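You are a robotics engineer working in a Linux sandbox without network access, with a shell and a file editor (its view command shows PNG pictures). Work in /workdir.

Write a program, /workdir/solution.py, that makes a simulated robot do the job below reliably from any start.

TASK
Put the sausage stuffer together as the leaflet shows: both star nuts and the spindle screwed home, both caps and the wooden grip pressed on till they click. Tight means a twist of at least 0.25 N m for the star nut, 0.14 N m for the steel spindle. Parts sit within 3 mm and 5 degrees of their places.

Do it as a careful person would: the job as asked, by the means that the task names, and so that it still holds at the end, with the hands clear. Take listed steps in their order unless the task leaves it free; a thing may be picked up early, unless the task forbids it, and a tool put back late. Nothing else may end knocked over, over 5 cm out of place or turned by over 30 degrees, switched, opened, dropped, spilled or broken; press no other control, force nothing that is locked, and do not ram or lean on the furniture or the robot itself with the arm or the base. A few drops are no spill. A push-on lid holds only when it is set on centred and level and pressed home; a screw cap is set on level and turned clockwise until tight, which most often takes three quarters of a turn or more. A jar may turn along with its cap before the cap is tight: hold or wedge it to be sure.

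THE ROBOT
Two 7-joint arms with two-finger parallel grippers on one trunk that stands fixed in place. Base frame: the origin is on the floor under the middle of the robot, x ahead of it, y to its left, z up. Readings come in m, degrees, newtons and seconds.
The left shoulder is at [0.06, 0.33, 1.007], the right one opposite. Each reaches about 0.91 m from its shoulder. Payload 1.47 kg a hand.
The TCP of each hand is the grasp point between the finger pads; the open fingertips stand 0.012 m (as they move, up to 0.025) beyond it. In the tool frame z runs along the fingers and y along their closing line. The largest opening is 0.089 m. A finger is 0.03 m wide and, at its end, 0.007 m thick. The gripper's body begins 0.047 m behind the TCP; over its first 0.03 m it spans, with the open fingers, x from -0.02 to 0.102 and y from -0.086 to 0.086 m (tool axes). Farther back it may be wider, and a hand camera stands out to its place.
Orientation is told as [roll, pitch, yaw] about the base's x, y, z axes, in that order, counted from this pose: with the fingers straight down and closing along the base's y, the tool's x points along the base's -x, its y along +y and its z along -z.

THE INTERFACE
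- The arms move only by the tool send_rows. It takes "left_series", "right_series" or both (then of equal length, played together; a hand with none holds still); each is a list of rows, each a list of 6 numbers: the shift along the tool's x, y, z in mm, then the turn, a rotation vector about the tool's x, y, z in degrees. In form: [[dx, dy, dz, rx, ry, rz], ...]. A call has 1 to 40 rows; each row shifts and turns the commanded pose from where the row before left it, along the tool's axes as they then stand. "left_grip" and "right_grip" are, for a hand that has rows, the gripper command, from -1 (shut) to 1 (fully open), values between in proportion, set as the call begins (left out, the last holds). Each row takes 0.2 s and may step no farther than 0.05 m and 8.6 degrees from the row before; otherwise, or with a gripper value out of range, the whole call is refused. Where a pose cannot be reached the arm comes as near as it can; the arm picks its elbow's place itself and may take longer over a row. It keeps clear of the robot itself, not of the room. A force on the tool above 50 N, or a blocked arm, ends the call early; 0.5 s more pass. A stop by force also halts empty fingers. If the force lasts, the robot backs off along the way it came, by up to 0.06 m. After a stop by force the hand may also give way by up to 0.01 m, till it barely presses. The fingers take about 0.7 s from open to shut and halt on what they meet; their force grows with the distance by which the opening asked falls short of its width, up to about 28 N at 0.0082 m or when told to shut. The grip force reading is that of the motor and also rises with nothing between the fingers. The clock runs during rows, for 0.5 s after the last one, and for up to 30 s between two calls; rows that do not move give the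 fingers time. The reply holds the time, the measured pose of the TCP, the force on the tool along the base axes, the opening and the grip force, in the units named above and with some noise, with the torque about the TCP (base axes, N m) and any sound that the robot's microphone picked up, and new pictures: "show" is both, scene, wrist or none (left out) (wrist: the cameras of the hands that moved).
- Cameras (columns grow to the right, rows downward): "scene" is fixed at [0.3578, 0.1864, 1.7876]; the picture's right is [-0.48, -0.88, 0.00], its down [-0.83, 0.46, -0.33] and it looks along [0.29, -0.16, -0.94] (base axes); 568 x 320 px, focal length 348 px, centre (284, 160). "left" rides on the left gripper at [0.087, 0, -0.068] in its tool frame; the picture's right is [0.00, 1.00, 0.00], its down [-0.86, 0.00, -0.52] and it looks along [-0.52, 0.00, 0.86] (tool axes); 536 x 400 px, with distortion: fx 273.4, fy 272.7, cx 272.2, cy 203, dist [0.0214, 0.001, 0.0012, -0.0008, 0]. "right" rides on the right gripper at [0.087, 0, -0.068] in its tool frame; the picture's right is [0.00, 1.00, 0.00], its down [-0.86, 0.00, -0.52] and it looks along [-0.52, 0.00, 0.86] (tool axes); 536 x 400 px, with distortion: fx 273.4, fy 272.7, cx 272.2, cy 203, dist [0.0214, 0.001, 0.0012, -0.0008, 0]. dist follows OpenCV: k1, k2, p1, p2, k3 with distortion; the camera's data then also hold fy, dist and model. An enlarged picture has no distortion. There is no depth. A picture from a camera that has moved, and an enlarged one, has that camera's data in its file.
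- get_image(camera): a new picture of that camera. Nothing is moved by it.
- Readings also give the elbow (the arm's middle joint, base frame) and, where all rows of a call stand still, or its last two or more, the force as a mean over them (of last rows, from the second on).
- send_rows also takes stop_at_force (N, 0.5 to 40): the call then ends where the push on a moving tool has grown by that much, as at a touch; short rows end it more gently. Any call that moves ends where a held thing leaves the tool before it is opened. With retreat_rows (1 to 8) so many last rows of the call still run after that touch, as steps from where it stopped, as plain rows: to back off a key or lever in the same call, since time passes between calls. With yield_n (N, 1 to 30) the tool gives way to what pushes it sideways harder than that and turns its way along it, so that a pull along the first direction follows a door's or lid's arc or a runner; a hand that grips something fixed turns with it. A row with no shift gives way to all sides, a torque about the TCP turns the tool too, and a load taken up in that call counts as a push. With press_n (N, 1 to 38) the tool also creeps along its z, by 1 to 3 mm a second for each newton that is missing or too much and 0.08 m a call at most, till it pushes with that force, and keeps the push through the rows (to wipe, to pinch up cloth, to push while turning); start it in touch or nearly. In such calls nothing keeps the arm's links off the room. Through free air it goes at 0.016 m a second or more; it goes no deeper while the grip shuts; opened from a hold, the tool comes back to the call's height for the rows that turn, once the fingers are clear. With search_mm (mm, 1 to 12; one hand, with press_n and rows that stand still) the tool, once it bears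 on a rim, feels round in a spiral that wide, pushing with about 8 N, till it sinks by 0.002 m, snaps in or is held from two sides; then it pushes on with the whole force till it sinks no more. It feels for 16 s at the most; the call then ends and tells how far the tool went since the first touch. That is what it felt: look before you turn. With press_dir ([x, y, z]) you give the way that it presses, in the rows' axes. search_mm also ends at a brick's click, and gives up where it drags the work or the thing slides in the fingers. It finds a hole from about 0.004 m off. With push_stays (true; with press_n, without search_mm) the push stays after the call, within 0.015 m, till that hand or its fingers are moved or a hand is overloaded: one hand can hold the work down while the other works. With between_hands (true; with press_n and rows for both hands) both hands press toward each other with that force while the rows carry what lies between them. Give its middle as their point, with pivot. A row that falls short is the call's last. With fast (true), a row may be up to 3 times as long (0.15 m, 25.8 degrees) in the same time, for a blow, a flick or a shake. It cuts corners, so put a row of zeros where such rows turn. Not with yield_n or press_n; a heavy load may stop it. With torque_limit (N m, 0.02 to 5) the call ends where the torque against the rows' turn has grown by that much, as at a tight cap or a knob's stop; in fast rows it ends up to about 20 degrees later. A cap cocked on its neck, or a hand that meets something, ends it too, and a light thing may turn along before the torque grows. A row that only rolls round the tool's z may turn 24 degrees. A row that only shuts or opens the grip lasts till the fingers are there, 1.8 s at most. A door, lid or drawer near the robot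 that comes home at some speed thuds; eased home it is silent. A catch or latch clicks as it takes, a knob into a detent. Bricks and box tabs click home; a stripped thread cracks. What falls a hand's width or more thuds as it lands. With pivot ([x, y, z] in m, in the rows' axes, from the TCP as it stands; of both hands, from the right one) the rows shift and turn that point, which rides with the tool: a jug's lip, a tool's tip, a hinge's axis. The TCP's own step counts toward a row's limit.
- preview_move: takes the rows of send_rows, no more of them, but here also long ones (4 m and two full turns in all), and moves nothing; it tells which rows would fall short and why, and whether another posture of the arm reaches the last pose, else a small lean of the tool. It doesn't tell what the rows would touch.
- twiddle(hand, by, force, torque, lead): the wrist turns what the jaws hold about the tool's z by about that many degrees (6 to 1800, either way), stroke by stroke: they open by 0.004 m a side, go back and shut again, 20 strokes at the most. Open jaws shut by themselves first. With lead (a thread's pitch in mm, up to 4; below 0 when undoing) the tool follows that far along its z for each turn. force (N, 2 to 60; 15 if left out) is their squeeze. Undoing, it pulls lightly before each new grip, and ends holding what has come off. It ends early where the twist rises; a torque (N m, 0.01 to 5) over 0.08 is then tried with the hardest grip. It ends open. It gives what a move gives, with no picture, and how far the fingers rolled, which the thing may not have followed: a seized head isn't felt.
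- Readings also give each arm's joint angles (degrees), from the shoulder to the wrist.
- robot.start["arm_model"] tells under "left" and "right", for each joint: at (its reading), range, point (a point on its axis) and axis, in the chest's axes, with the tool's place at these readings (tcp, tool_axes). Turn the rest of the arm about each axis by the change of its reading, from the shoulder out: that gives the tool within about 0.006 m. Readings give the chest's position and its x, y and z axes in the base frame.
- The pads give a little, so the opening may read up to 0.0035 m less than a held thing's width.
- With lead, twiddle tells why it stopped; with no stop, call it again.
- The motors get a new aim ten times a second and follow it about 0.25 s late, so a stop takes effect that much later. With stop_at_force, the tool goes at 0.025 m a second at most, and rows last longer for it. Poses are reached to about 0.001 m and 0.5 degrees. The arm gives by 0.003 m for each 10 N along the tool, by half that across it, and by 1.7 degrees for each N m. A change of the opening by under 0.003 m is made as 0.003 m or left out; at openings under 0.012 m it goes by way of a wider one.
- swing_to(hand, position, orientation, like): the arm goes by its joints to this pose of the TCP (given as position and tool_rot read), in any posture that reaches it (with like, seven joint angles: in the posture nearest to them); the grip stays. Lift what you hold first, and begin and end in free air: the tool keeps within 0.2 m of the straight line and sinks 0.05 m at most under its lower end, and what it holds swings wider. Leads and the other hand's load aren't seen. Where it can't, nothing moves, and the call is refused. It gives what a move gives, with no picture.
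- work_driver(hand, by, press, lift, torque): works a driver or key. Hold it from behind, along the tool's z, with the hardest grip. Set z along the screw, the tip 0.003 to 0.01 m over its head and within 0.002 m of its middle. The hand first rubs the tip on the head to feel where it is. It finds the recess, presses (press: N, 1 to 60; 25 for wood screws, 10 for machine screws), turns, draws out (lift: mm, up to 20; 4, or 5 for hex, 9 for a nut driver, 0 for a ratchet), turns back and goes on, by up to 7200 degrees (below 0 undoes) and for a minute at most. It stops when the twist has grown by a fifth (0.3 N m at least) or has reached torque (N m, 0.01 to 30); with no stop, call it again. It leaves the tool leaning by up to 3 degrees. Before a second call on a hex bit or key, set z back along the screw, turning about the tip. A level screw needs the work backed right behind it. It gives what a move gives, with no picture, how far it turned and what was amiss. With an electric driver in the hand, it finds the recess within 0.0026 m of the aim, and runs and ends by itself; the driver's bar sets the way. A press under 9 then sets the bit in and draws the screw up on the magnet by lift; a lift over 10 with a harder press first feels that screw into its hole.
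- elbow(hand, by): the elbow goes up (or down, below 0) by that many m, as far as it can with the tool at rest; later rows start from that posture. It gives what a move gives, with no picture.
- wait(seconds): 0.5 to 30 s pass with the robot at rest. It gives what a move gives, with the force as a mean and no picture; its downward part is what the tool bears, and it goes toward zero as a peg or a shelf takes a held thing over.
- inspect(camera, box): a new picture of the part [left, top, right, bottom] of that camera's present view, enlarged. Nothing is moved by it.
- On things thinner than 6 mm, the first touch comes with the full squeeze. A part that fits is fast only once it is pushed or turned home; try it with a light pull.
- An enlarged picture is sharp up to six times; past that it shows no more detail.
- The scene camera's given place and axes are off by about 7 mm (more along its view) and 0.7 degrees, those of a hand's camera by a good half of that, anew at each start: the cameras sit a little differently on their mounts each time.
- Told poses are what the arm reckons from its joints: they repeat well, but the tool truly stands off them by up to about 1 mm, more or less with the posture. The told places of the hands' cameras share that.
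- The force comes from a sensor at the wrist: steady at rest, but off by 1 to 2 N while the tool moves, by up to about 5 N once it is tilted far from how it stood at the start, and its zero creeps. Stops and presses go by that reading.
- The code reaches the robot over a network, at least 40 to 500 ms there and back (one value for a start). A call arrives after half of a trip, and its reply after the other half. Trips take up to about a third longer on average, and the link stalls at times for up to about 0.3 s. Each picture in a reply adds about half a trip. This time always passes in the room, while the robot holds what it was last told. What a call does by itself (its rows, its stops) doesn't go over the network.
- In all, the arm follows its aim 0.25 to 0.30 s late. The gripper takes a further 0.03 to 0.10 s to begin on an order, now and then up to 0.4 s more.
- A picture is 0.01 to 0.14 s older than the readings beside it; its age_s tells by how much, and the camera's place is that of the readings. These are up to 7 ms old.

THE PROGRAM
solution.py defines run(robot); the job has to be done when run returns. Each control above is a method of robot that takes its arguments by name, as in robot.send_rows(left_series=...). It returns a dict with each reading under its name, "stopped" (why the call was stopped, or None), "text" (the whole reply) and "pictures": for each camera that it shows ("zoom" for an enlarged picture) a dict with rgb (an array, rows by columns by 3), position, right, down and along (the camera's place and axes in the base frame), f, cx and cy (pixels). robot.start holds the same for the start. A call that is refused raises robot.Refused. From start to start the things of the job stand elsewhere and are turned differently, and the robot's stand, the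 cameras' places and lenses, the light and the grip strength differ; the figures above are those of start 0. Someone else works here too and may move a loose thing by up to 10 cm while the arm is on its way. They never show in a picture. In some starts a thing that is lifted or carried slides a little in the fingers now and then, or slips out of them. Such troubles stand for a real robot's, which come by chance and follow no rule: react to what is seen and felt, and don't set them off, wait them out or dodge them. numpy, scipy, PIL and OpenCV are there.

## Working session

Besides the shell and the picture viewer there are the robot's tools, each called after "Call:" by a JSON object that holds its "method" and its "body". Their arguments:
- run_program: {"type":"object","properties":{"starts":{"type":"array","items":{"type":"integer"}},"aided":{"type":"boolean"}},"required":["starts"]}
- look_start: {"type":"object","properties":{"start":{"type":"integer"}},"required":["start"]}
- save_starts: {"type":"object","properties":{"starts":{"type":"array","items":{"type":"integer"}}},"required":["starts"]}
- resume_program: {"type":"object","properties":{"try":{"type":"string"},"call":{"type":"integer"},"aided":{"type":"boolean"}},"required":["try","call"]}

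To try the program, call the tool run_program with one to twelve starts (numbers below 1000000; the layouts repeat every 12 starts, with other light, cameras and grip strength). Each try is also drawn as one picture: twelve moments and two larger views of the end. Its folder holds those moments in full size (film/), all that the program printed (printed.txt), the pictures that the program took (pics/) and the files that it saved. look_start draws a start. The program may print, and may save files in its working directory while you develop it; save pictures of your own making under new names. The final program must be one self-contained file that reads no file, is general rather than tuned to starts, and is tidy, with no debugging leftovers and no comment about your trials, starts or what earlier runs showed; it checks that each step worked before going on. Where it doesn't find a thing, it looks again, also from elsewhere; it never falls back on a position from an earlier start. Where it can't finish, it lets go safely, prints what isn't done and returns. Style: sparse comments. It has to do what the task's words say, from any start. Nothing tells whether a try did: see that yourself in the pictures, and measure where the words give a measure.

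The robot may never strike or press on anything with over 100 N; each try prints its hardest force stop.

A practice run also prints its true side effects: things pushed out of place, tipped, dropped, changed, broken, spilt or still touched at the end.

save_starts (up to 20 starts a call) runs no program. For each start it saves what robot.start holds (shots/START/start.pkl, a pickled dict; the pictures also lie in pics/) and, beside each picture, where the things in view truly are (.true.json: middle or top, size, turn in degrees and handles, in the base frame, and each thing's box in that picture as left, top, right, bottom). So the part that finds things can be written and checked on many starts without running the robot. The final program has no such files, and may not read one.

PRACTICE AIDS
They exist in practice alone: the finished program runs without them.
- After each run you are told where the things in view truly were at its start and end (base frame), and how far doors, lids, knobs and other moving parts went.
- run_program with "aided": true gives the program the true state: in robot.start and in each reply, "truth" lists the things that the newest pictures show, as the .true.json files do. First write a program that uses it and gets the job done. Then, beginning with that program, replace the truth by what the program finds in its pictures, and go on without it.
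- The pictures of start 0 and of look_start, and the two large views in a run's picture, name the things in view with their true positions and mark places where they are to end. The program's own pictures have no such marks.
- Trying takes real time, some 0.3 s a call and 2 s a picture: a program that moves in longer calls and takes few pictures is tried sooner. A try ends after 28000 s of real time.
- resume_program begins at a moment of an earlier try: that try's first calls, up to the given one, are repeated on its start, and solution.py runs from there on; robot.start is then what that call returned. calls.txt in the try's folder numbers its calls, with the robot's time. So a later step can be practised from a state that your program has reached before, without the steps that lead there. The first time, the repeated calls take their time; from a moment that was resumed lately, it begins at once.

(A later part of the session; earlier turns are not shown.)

View /workdir/v/a.png

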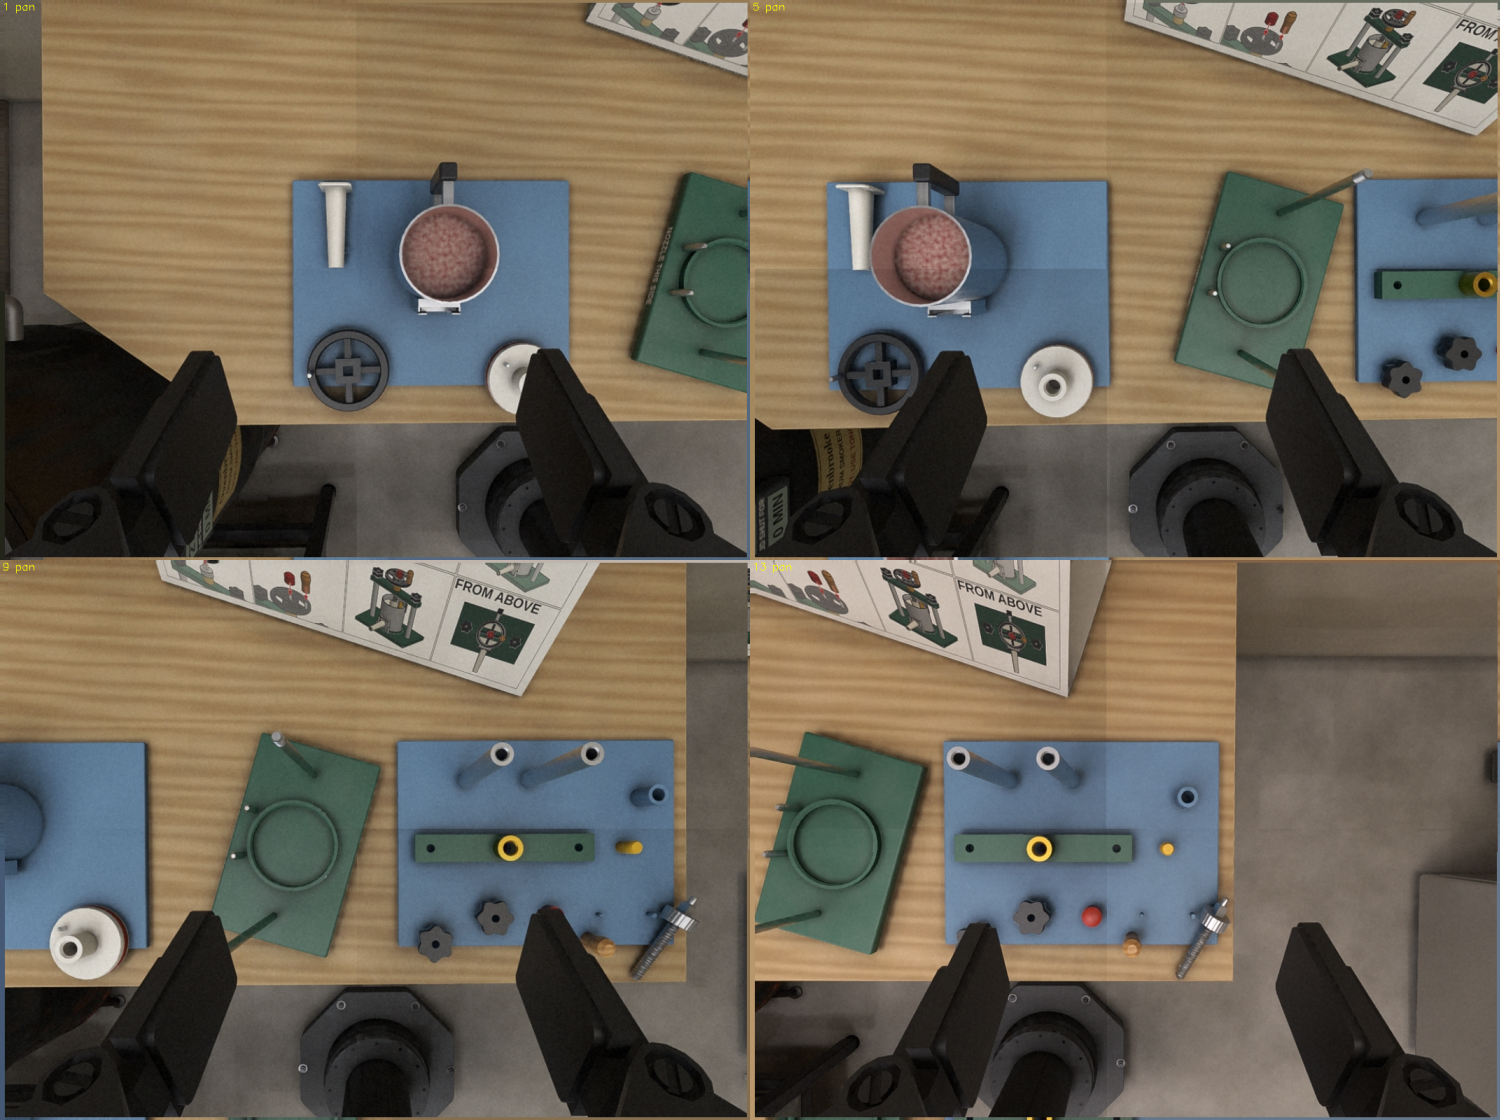

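```bash
cd /workdir && ls -la . src exp runs && cat src/a_math.py src/b_solids.py
```

```text
.:
total 72
drwxr-xr-x  9 agent agent  4096 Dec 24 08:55 .
drwxr-xr-x 22 root  root   4096 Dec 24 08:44 ..
drwxr-xr-x  2 agent agent  4096 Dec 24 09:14 exp
-rw-r--r--  1 agent agent   827 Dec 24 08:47 mont.py
drwxr-xr-x  2 agent agent  4096 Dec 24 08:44 pics
drwxr-xr-x  9 agent agent  4096 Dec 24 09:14 runs
-rw-r--r--  1 agent agent   399 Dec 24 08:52 sh.py
drwxr-xr-x 20 agent agent  4096 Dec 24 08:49 shots
-rw-r--r--  1 agent agent 22864 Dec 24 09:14 solution.py
drwxr-xr-x  2 agent agent  4096 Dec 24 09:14 src
drwxr-xr-x  3 agent agent  4096 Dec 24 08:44 start0
drwxr-xr-x  2 agent agent  4096 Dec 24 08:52 v

exp:
total 2472
drwxr-xr-x 2 agent agent    4096 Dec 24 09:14 .
drwxr-xr-x 9 agent agent    4096 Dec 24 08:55 ..
-rw-r--r-- 1 agent agent    2000 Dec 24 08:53 cal1.py
-rw-r--r-- 1 agent agent     582 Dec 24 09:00 cal2.py
-rw-r--r-- 1 agent agent    1435 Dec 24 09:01 cal3.py
-rw-r--r-- 1 agent agent    8281 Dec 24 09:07 cal4.pkl
-rw-r--r-- 1 agent agent    2088 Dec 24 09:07 cal4.py
-rw-r--r-- 1 agent agent    2051 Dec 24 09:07 cal5.py
-rw-r--r-- 1 agent agent     619 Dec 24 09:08 d1.py
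-rw-r--r-- 1 agent agent     674 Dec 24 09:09 d2.py
-rw-r--r-- 1 agent agent    2996 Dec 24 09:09 d3.py
-rw-r--r-- 1 agent agent     805 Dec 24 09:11 d4.py
-rw-r--r-- 1 agent agent    7768 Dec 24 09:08 dims.py
-rw-r--r-- 1 agent agent    1314 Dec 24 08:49 e1.py
-rw-r--r-- 1 agent agent    2936 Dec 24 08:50 e2.py
-rw-r--r-- 1 agent agent    3734 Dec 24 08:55 e3.py
-rw-r--r-- 1 agent agent    2550 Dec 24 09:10 e4.py
-rw-r--r-- 1 agent agent    2313 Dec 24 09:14 e5.py
-rw-r--r-- 1 agent agent    5458 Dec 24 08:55 lib.py
-rw-r--r-- 1 agent agent    4537 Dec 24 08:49 lib0.py
-rw-r--r-- 1 agent agent     921 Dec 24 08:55 lib1.py
-rw-r--r-- 1 agent agent 2392309 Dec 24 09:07 matches.pkl
-rw-r--r-- 1 agent agent   21052 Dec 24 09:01 obs.pkl
-rw-r--r-- 1 agent agent    3287 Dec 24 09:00 vis0.py

runs:
total 36
drwxr-xr-x 9 agent agent 4096 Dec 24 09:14 .
drwxr-xr-x 9 agent agent 4096 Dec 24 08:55 ..
drwxr-xr-x 3 agent agent 4096 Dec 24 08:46 002_start1
drwxr-xr-x 4 agent agent 4096 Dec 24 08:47 003_start9
drwxr-xr-x 4 agent agent 4096 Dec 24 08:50 005_start9
drwxr-xr-x 4 agent agent 4096 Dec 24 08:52 006_start4
drwxr-xr-x 4 agent agent 4096 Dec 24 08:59 007_start4
drwxr-xr-x 4 agent agent 4096 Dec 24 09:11 008_start8
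drwxr-xr-x 4 agent agent 4096 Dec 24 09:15 009_start4

src:
total 36
drwxr-xr-x 2 agent agent  4096 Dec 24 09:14 .
drwxr-xr-x 9 agent agent  4096 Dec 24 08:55 ..
-rw-r--r-- 1 agent agent  1942 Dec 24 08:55 a_math.py
-rw-r--r-- 1 agent agent  7091 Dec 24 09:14 b_solids.py
-rw-r--r-- 1 agent agent   371 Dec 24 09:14 d_vision.py
-rw-r--r-- 1 agent agent 11147 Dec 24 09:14 e_arm.py
"""Assembles the sausage stuffer: finds each part with the hand cameras, plans a grip for it and fits it."""
import cv2
import numpy as np
from scipy.spatial import cKDTree
from scipy.spatial.transform import Rotation

MM = 0.001
X, Y, Z = np.eye(3)


class Trouble(Exception):
    """A step did not work out."""


# ---------------------------------------------------------------- poses

def norm(v):
    return np.linalg.norm(v, axis=-1)


def unit(v):
    v = np.asarray(v, float)
    return v / (norm(v)[..., None] + 1e-12)


def pose(rotation=None, position=(0, 0, 0)):
    T = np.eye(4)
    if rotation is not None:
        T[:3, :3] = rotation
    T[:3, 3] = position
    return T


def shift(v):
    return pose(None, v)


def mm(x, y, z):
    return np.array([x, y, z]) * MM


def turn(axis, degrees, about=(0, 0, 0)):
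    R = Rotation.from_rotvec(unit(axis) * np.radians(degrees)).as_matrix()
    return pose(R, about - R @ about)


def inv(T):
    return np.linalg.inv(T)


def apply(T, points):
    return points @ T[:3, :3].T + T[:3, 3]


def rotvec(R):
    return Rotation.from_matrix(R[..., :3, :3]).as_rotvec()


def nudged(T, step, about):
    R = Rotation.from_rotvec(step[3:]).as_matrix()
    return pose(R, about - R @ about + step[:3]) @ T


def angle(a, b):
    return np.degrees(np.arccos(np.clip(np.sum(unit(a) * unit(b), -1), -1, 1)))


def heading(v):
    return np.degrees(np.arctan2(v[..., 1], v[..., 0]))


def level(degrees):
    a = np.radians(degrees)
    return np.stack([np.cos(a), np.sin(a), 0 * a], -1)


def frame(z, y, position=(0, 0, 0)):
    z = unit(z)
    x = unit(np.cross(y, z))
    return pose(np.c_[x, np.cross(z, x), z], position)


def between(A, B, share):
    R = Rotation.from_rotvec(rotvec(inv(A) @ B) * share).as_matrix()
    return pose(A[:3, :3] @ R, A[:3, 3] + (B[:3, 3] - A[:3, 3]) * share)


def gap(A, B):
    return norm(A[:3, 3] - B[:3, 3]), np.degrees(norm(rotvec(inv(A) @ B)))


# ---------------------------------------------------------------- solids

def spread(count):
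    count = max(int(np.ceil(count)), 1)
    return (np.arange(count) + 0.5) / count


def inside(polygon, points):
    a, b = polygon, np.roll(polygon, -1, 0)
    x, y = points[:, :1], points[:, 1:2]
    crossing = a[:, 0] + (y - a[:, 1]) * (b[:, 0] - a[:, 0]) / (b[:, 1] - a[:, 1] + 1e-15)
    return (((a[:, 1] > y) != (b[:, 1] > y)) & (x < crossing)).sum(1) % 2 == 1


def rows_of(*columns):
    return np.concatenate([c.reshape(-1, 3) for c in np.broadcast_arrays(*columns)], 1)


class Solid:
    """An outline in mm, counter-clockwise. Edge rows hold a point, its tangent and both faces' normals."""

    def __init__(self, outline, colour, at=(0, 0, 0), axis=Z):
        self.colour = colour
        self.place = frame(axis, Y if axis[2] else Z, mm(*at))
        self.back = inv(self.place)
        self.a = np.array(outline, float) * MM
        self.b = np.roll(self.a, -1, 0)
        self.along = unit(self.b - self.a)
        self.out = self.along[:, ::-1] * [1, -1]
        self.corner = angle(self.along, np.roll(self.along, 1, 0)) > 39


class Lathe(Solid):
    def sweep(self, degrees, rz):
        return level(degrees)[:, None] * rz[..., :1] + Z * rz[..., 1:]

    def sample(self, step):
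        creases, contours, skin = [], [], []
        sides = spread(72) * 360
        for i, (a, b, out) in enumerate(zip(self.a, self.b, self.out)):
            line = a + (b - a) * spread(norm(b - a) / step)[:, None]
            if a[0] > 0:
                ring = spread(max(2 * np.pi * a[0] / step, 16)) * 360
                (creases if self.corner[i] else contours).append(rows_of(
                    self.sweep(ring, a), level(ring + 90)[:, None],
                    self.sweep(ring, self.out[i - 1]), self.sweep(ring, out)))
            if out[0] > 0.2:
                contours.append(rows_of(self.sweep(sides, line), self.sweep(sides, self.along[i]),
                                        self.sweep(sides - 2.5, out), self.sweep(sides + 2.5, out)))
            for point in line[line[:, 0] > 0]:
                ring = spread(2 * np.pi * point[0] / step) * 360
                skin.append(rows_of(self.sweep(ring, point), self.sweep(ring, out)))
        return creases, contours, skin

    def blocks(self, start, way):
        (r0, z0), (r1, z1) = self.a.T, self.b.T
        flat = z0 == z1
        z, dz = start[:, 2:], way[:, 2:] + 1e-12
        pp, pd, dd = (np.sum(u[:, :2] * v[:, :2], 1)[:, None] for u, v in ((start, start), (start, way), (way, way)))
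        t = (z0[flat] - z) / dz
        rr = pp + 2 * t * pd + t * t * dd
        hit = ((t > 0) & (t < 1) & ((rr - r0[flat] ** 2) * (rr - r1[flat] ** 2) < 0)).any(1)
        r0, z0, r1, z1 = r0[~flat], z0[~flat], r1[~flat], z1[~flat]
        slope = (r1 - r0) / (z1 - z0)
        r, dr = r0 + slope * (z - z0), slope * dz
        a, b = dd - dr * dr + 1e-15, pd - r * dr
        root = b * b - a * (pp - r * r)
        for sign in (-1, 1):
            t = (sign * np.sqrt(np.abs(root)) - b) / a
            hit |= ((root > 0) & (t > 0) & (t < 1) & ((z + t * dz - z0) * (z + t * dz - z1) < 0)).any(1)
        return hit


class Prism(Solid):
    def __init__(self, outline, low, high, colour, **where):
        super().__init__(outline, colour, **where)
        self.low, self.high = low * MM, high * MM

    def sample(self, step):
        creases, contours, skin = [], [], []
        ups = Z * (self.low + (self.high - self.low) * spread((self.high - self.low) / step))[:, None]
        lifted = (np.c_[v, np.zeros(len(v))] for v in (self.a, self.b, self.along, self.out, np.roll(self.out, 1, 0)))
        for corner, a, b, along, out, before in zip(self.corner, *lifted):
            line = a + (b - a) * spread(norm(b - a) / step)[:, None]
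            creases += [rows_of(line + Z * self.low, along, out, -Z), rows_of(line + Z * self.high, along, out, Z)]
            (creases if corner else contours).append(rows_of(a + ups, Z, before, out))
            skin.append(rows_of(line[:, None] + ups, out))
        spans = (lo + (hi - lo) * spread((hi - lo) / step) for lo, hi in zip(self.a.min(0), self.a.max(0)))
        face = np.stack(np.meshgrid(*spans, [0.0]), -1).reshape(-1, 3)
        face = face[inside(self.a, face)]
        return creases, contours, skin + [rows_of(face + Z * self.low, -Z), rows_of(face + Z * self.high, Z)]

    def blocks(self, start, way):
        side = self.b - self.a
        dx, dy = self.a[:, 0] - start[:, :1], self.a[:, 1] - start[:, 1:2]
        cross = way[:, :1] * side[:, 1] - way[:, 1:2] * side[:, 0] + 1e-15
        t = (dx * side[:, 1] - dy * side[:, 0]) / cross
        s = (dx * way[:, 1:2] - dy * way[:, :1]) / cross
        z = start[:, 2:] + t * way[:, 2:]
        hit = ((t > 0) & (t < 1) & (s >= 0) & (s <= 1) & (z > self.low) & (z < self.high)).any(1)
        for height in (self.low, self.high):
            t = (height - start[:, 2]) / (way[:, 2] + 1e-12)
            hit |= (t > 0) & (t < 1) & inside(self.a, start + way * t[:, None])
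        return hit


def block(x, y, z, colour):
    (x0, x1), (y0, y1) = sorted(x), sorted(y)
    return Prism([(x0, y0), (x1, y0), (x1, y1), (x0, y1)], *z, colour)


def pin(x, y, radius, low, high, tip, taper, colour="steel"):
    return Lathe([(0, low), (radius, low), (radius, high - taper), (tip, high), (0, high)], colour, at=(x, y, 0))


class Shape:
    def __init__(self, solids, step=1.5):
        self.solids, self.step = solids, step * MM
        edges, sharp, skin, colours = [], [], [], []
        for solid in solids:
            creases, contours, faces = solid.sample(self.step)
            for rows, store in ((creases + contours, edges), (faces, skin)):
                rows = np.concatenate(rows)
                rows = rows.reshape(len(rows), -1, 3) @ solid.place[:3, :3].T
                rows[:, 0] += solid.place[:3, 3]
                store.append(rows)
            sharp.append(np.arange(len(edges[-1])) < sum(map(len, creases)))
            colours += [solid.colour] * len(skin[-1])
        self.edges, self.sharp, self.skin = map(np.concatenate, (edges, sharp, skin))
        self.colours = np.array(colours)
        points = np.r_[self.edges[self.sharp, 0], self.skin[:, 0]]
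        self.cloud = points[np.unique(np.floor(points / (3 * MM)), axis=0, return_index=True)[1]]
        self.middle = (points.min(0) + points.max(0)) / 2
        self.radius = norm(points - self.middle).max()

    def hides(self, points, eye):
        hidden = np.zeros(len(points), bool)
        way = eye - points
        near = norm(np.cross(self.middle - points, unit(way))) < self.radius
        if near.any():
            for solid in self.solids:
                hidden[near] |= solid.blocks(apply(solid.back, points[near]), way[near] @ solid.back[:3, :3].T)
        return hidden

    def outline(self, eye):
        way = eye - self.edges[:, 0]
        first, second = (np.einsum("ij,ij->i", way, self.edges[:, k]) > 0 for k in (2, 3))
        return np.flatnonzero((first != second) | (self.sharp & first))
```

```bash
cd /workdir && cat src/d_vision.py src/e_arm.py && cat exp/e5.py
```

```text
# ---------------------------------------------------------------- pictures

PICTURE = np.array([536, 400])


def camera_of(picture):
    return frame(picture["along"], picture["down"], picture["position"])


class View:
    def __init__(self, picture, tool, mount, screens=()):
        self.picture=picture;self.tool=tool;self.mount=mount
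def hand_shape(w): return None
# ---------------------------------------------------------------- arms

UPPER, FORE, WRIST = mm(52.5, 0, 293), mm(-77.5, 0, 342.5), mm(-76, 0, 246.8)
LIMITS = np.radians([[-175, -116, -175, -3, -175, -95, -175], [175, 118, 175, 181, 175, 178, 175]])
STRETCH = 0.643
OPEN = 88.8 * MM
MOUNT = frame([-0.5175, 0, 0.8557], [-0.8557, 0, -0.5175], mm(86.54, 0, -67.7))
DOWN = np.diag([-1.0, 1.0, -1.0])


def dot(a, b):
    return np.einsum("...i,...i->...", a, b)


def steps(poses, length=0.04, degrees=8.0):
    path = []
    for A, B in zip(poses, poses[1:]):
        distance, rotation = gap(A, B)
        count = int(np.ceil(max(distance / length, rotation / degrees, 1e-9)))
        path += [between(A, B, (i + 1) / count) for i in range(count)]
    return path


class Linkage:
    """Kinematics of one arm; joint angles in radians, all counted the right-handed way."""

    def __init__(self, shoulder):
        self.shoulder = shoulder

    def forward(self, q):
        R, p = np.eye(3), self.shoulder
        points, axes = [], []
        for j, (c, s) in enumerate(zip(np.cos(q), np.sin(q))):
            points.append(p)
            axes.append(R[:, 2 - j % 2])
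            R = R @ ([[c, 0, s], [0, 1, 0], [-s, 0, c]] if j % 2 else [[c, -s, 0], [s, c, 0], [0, 0, 1]])
            p = p + R @ {2: UPPER, 3: FORE, 5: WRIST}.get(j, np.zeros(3))
        return pose(R * [-1, -1, 1], p), np.array(points), np.array(axes)

    def follow(self, q, path):
        """The postures that the arm takes along a path, or None where it would fall short."""
        postures = []
        for T in path:
            for _ in range(15):
                now, points, axes = self.forward(q)
                error = np.r_[T[:3, 3] - now[:3, 3], 0.2 * rotvec(T[:3, :3] @ now[:3, :3].T)]
                if norm(error) < 0.3 * MM:
                    break
                J = np.c_[np.cross(axes, now[:3, 3] - points), 0.2 * axes]
                q = q + J @ np.linalg.solve(J.T @ J + 5e-5 * np.eye(6), error)
            if norm(error) > MM or (q < LIMITS[0] + 0.08).any() or (q > LIMITS[1] - 0.08).any():
                return None
            postures.append(q)
        return postures

    def strain(self, q4, q5, q6, q7, elbow, wrist):
        reach = wrist - self.shoulder
        sideways = unit(np.cross(Z, reach)) * np.sign(self.shoulder[1])
        raised = unit(Z - unit(reach) * unit(reach)[..., 2:])
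        swivel = np.arctan2(dot(elbow - self.shoulder, sideways), dot(elbow - self.shoulder, raised))
        by_trunk = np.clip((0.30 - norm(reach[..., :2])) / 0.03, 0, 3) * np.clip((0.08 - reach[..., 2]) / 0.04, 0, 3)
        return (((swivel - 0.1) / 0.9) ** 2 + (q5 / 2.0) ** 4 + (q7 / 2.6) ** 8 + np.exp(-(q6 / 0.25) ** 2)
                + (q6 < 0) * (0.7 + (q6 / 1.2) ** 4) + (q6 / 2.5) ** 8 + (q4 / 2.8) ** 16 + by_trunk
                + np.exp((norm(reach) - STRETCH) / 0.006))

    def solve(self, poses):
        """The easiest posture for each pose and its strain, which is infinite out of reach."""
        poses = np.reshape(poses, (-1, 4, 4))
        rolls = np.radians(np.arange(-160, 161, 10))
        outward = np.einsum("nij,kj->nki", poses[:, :3, :3], level(-np.degrees(rolls)))
        wrists = (poses[:, :3, 3] - WRIST[2] * poses[:, :3, 2])[:, None] + WRIST[0] * outward
        lengths = norm(wrists - self.shoulder)
        n, k = np.nonzero((lengths < STRETCH) & (lengths > 0.2))
        a, b, length = norm(UPPER), norm(FORE), lengths[n, k]
        line = (wrists[n, k] - self.shoulder) / length[:, None]
        fore = np.arccos((length ** 2 + b * b - a * a) / (2 * length * b)) - np.arctan(FORE[0] / FORE[2])
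        upper = np.arccos((length ** 2 + a * a - b * b) / (2 * length * a)) + np.arctan(UPPER[0] / UPPER[2])
        A, B = dot(poses[n, :3, 2], line), dot(outward[n, k], line)
        solvable = np.tile(np.flatnonzero(np.hypot(A, B) > np.abs(np.cos(fore))), 2)
        n, k, line, fore, upper, A, B = (v[solvable] for v in (n, k, line, fore, upper, A, B))
        z, u = poses[n, :3, 2], outward[n, k]
        q6 = np.arctan2(B, A) + np.repeat([-1, 1], len(n) // 2) * np.arccos(np.cos(fore) / np.hypot(A, B))
        forearm = np.cos(q6)[:, None] * z + np.sin(q6)[:, None] * u
        hinge, knuckle = unit(np.cross(line, forearm)), np.cross(u, z)
        q5 = np.arctan2(dot(knuckle, np.cross(forearm, hinge)), dot(knuckle, hinge))
        arm = np.cos(upper)[:, None] * line - np.sin(upper)[:, None] * np.cross(hinge, line)
        elbow = self.shoulder + UPPER[2] * arm + UPPER[0] * np.cross(hinge, arm)
        strain = self.strain(fore + upper, q5, q6, rolls[k], elbow, wrists[n, k])
        order = np.argsort(strain)
        best = order[np.unique(n[order], return_index=True)[1]]
        best = best[strain[best] < 7]
        arm, hinge = arm[best], hinge[best]
        pivot = unit(np.cross(Z, arm))
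        pivot *= np.sign(dot(pivot, hinge))[:, None]
        costs, postures = np.full(len(poses), np.inf), np.zeros((len(poses), 7))
        costs[n[best]] = strain[best]
        postures[n[best]] = np.c_[np.arctan2(-pivot[:, 0], pivot[:, 1]), np.arctan2(dot(arm, np.cross(pivot, Z)), arm[:, 2]),
                                  np.arctan2(dot(hinge, np.cross(arm, pivot)), dot(hinge, pivot)),
                                  (fore + upper)[best], q5[best], q6[best], rolls[k[best]]]
        return costs, postures

    def cost(self, poses):
        flat = np.reshape(poses, (-1, 4, 4))
        _, first, same = np.unique(flat.reshape(-1, 16).round(4) @ np.sqrt(np.arange(2, 18) + 0.3), True, True)
        costs = [self.solve(flat[chunk])[0] for chunk in np.array_split(first, len(first) // 4000 + 1)]
        return np.concatenate(costs)[same].reshape(np.shape(poses)[:-2])

    def drawn_in(self, T):
        """The pose, moved toward the shoulder as far as the reach demands."""
        for _ in range(40):
            reach = T[:3, 3] - WRIST[2] * T[:3, 2] - self.shoulder
            if np.hypot(reach @ T[:3, 2], norm(np.cross(reach, T[:3, 2])) + WRIST[0]) < STRETCH - 0.008:
                break
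            T = shift(-0.005 * unit(reach * [1, 1, 0])) @ T
        return T


class Arm(Linkage):
    def __init__(self, robot, side):
        sign = 1 if side == "left" else -1
        super().__init__(np.array(robot.start["chest position"]) + [0.06, 0.33 * sign, 0])
        self.robot, self.side = robot, side
        self.signs = np.array([-sign, 1, -sign, 1, -sign, 1, -1])
        self.rest = frame(-Z, level(20 * sign - 90), self.shoulder + 0.34 * level(20 * sign) + 0.1 * Z)
        self.mount = MOUNT
        self.held = self.hold = None
        self.sounds = []
        self.read(robot.start)
        self.aim = self.tool

    def read(self, reply):
        rotation = Rotation.from_euler("xyz", reply[self.side + "_tool_rot"], degrees=True)
        self.tool = pose(rotation.as_matrix() @ DOWN, reply[self.side + "_position"])
        self.q = np.radians(reply[self.side + "_joint angles"]) * self.signs
        self.force, self.torque = np.array(reply[self.side + "_force"]), np.array(reply[self.side + "_torque"])
        self.width, self.squeeze = reply[self.side + "_gripper_width"], reply[self.side + "_grasp_force"]
        self.sounds += [str(value) for key, value in reply.items() if "sound" in key or "heard" in key]
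        return reply

    def call(self, control, **arguments):
        reply = self.read(getattr(self.robot, control)(hand=self.side, **arguments))
        self.aim = self.tool
        return reply

    def run(self, path, opening=None, **options):
        """Sends a path of poses as rows. Gives the reason for a stop, if there was one."""
        if opening is not None:
            options[self.side + "_grip"] = float(np.clip(2 * opening / OPEN - 1, -1, 1))
        for i in range(0, len(path), 40):
            rows = []
            for T in path[i:i + 40]:
                step = inv(self.aim) @ T
                rows.append(np.r_[step[:3, 3] / MM, np.degrees(rotvec(step))].round(4).tolist())
                self.aim = T
            stopped = self.read(self.robot.send_rows(**{self.side + "_series": rows}, **options))["stopped"]
            distance, rotation = gap(self.aim, self.tool)
            lost = stopped or "press_n" in options or "yield_n" in options or distance > 8 * MM or rotation > 4
            self.aim = between(self.aim, self.tool, 1.0 if lost else 0.25)
            if stopped:
                return stopped
        return None

    def move(self, *poses, length=0.04, degrees=8.0, **options):
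        return self.run(steps([self.aim, *poses], length, degrees), **options)

    def glide(self, *poses, **options):
        stopped = self.move(*poses, **options)
        if stopped:
            raise Trouble(f"the {self.side} arm was stopped: {stopped}")

    def jaws(self, opening):
        self.run([self.aim], opening)

    def settle(self):
        self.read(self.robot.wait(seconds=0.5))

    def swing(self, T, q):
        angles = Rotation.from_matrix(T[:3, :3] @ DOWN).as_euler("xyz", degrees=True)
        return self.call("swing_to", position=T[:3, 3].tolist(), orientation=angles.tolist(),
                         like=np.degrees(q * self.signs).tolist())["stopped"]

    def snap(self, box):
        return self.robot.inspect(camera=self.side, box=[float(v) for v in box])["pictures"]["zoom"]

    def view_of(self, picture):
        tool = pose((camera_of(picture) @ inv(MOUNT))[:3, :3], self.tool[:3, 3])
        screens = [(hand_shape(round(self.width / MM)), tool)]
        if self.held:
            screens.append((self.held.shape, tool @ self.hold))
        return View(picture, tool, self.mount, screens)

    def look(self, points, margin=12 * MM):
        """An enlarged view of the points, or None if they are out of sight."""
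        p = apply(inv(self.tool @ self.mount), points)
        p = p[p[:, 2] > 0.03]
        uv = PICTURE / 2 + [4, 3] + 273 * p[:, :2] / p[:, 2:]
        within = ((uv > 5) & (uv < PICTURE - 5)).all(1)
        if not within.any():
            return None
        uv, pad = uv[within], 273 * margin / p[within, 2:]
        low, high = (uv - pad).min(0), (uv + pad).max(0)
        half = PICTURE / 2 * np.clip(((high - low) / PICTURE).max(), 1 / 6, 0.97)
        middle = np.clip((low + high) / 2, half, PICTURE - half)
        return self.view_of(self.snap([*(middle - half), *(middle + half)]))

    def panorama(self):
        """The whole view at twice the resolution, pieced together from four enlargements."""
        whole = {"f": 546.0, "cx": PICTURE[0] + 8, "cy": PICTURE[1] + 6, "rgb": np.zeros((*(2 * PICTURE[::-1]), 3), np.uint8)}
        for corner in np.array([(0, 0), (1, 0), (0, 1), (1, 1)]) * PICTURE * 0.48:
            tile = self.snap([*corner, *(corner + PICTURE * 0.52)])
            k = whole["f"] / tile["f"]
            offset = [whole[c] - 0.5 - k * (tile[c] - 0.5) for c in ("cx", "cy")]
            border = cv2.BORDER_TRANSPARENT if corner.any() else cv2.BORDER_REPLICATE
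            cv2.warpAffine(tile["rgb"], np.c_[k * np.eye(2), offset], 2 * PICTURE, whole["rgb"], borderMode=border)
        return self.view_of({**tile, **whole})


import pickle
def run(robot):
    arms=[Arm(robot,'left'),Arm(robot,'right')];out=open('out.txt','w');log=[]
    def P(*a): print(*a,file=out,flush=True)
    def go(a,T):
        c,q=a.solve(T)
        for mode in (0,1):
            path=steps([a.aim,T])
            if mode:
                path=steps([a.aim]+[pose(a.forward(a.q+(q[0]-a.q)*s)[0][:3,:3],between(a.aim,T,s)[:3,3]) for s in (.2,.4,.6,.8)]+[T])
            qs=a.follow(a.q,path)
            if qs and np.abs(qs[-1]-q[0])[2:].max()<1.0:
                a.run(path);P(mode,np.degrees(q[0]).round(),np.degrees(qs[-1]).round(),np.degrees(a.q).round(),gap(a.forward(a.q)[0],a.tool));return
        a.swing(T,q[0]);P('swing',np.degrees(q[0]).round(),np.degrees(a.q).round())
    for a in arms:
        up=a.aim.copy();up[2,3]=1.1;a.move(a.drawn_in(up))
    for a in sorted(arms,key=lambda a:-a.tool[1,3]*a.shoulder[1]): go(a,a.rest)
    r=robot.get_image(camera='scene');log.append(dict(tag='scene',pic=r['pictures']['scene'],truth=r['truth']))
    b=[np.array(t['centre']) for n in ('canister board','press parts board') for t in r['truth']+robot.start['truth'] if t['name']==n];b=[b[0],b[-1]]
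    last=None
    for s in (-.1,.3,.7,1.1):
        tg=b[0]+(b[1]-b[0])*s;tg[2]=.72
        C=[];pen=[]
        for az in range(0,360,15):
            for tilt in (1,10,20,30,40):
                for roll in range(-180,180,20):
                    z=level(az)*np.sin(np.radians(tilt))-Z*np.cos(np.radians(tilt))
                    C.append(frame(z,-level(az),tg-z*.43/-z[2])@turn(Z,roll)@inv(MOUNT));pen.append((tilt/20)**2+2*abs(C[-1][:3,1]@np.cross(Z,unit(b[1]-b[0]))))
        C=np.array(C);cs=np.array([a.cost(C)+pen for a in arms]);i,j=np.unravel_index(cs.argmin(),cs.shape);a=arms[i]
        if last and last is not a: go(last,last.rest)
        last=a;go(a,C[j]);a.settle();P(a.side,a.tool[:3,3],cs.min())
        v=a.panorama();log.append(dict(tag='pan',arm=a.side,pic=v.picture,T=v.tool,w=a.width))
        for sg in (-1,1):
            v=a.look(apply(a.tool,np.array([mm(x,sg*y,z) for x in (-15,16) for y in (44,52) for z in (-18,12)])),.008);log.append(dict(tag='finger',arm=a.side,pic=v.picture,T=v.tool,w=a.width))
        r=robot.get_image(camera=a.side);log.append(dict(tag='truth',truth=r['truth']))
    pickle.dump(log,open('log.pkl','wb'))
```

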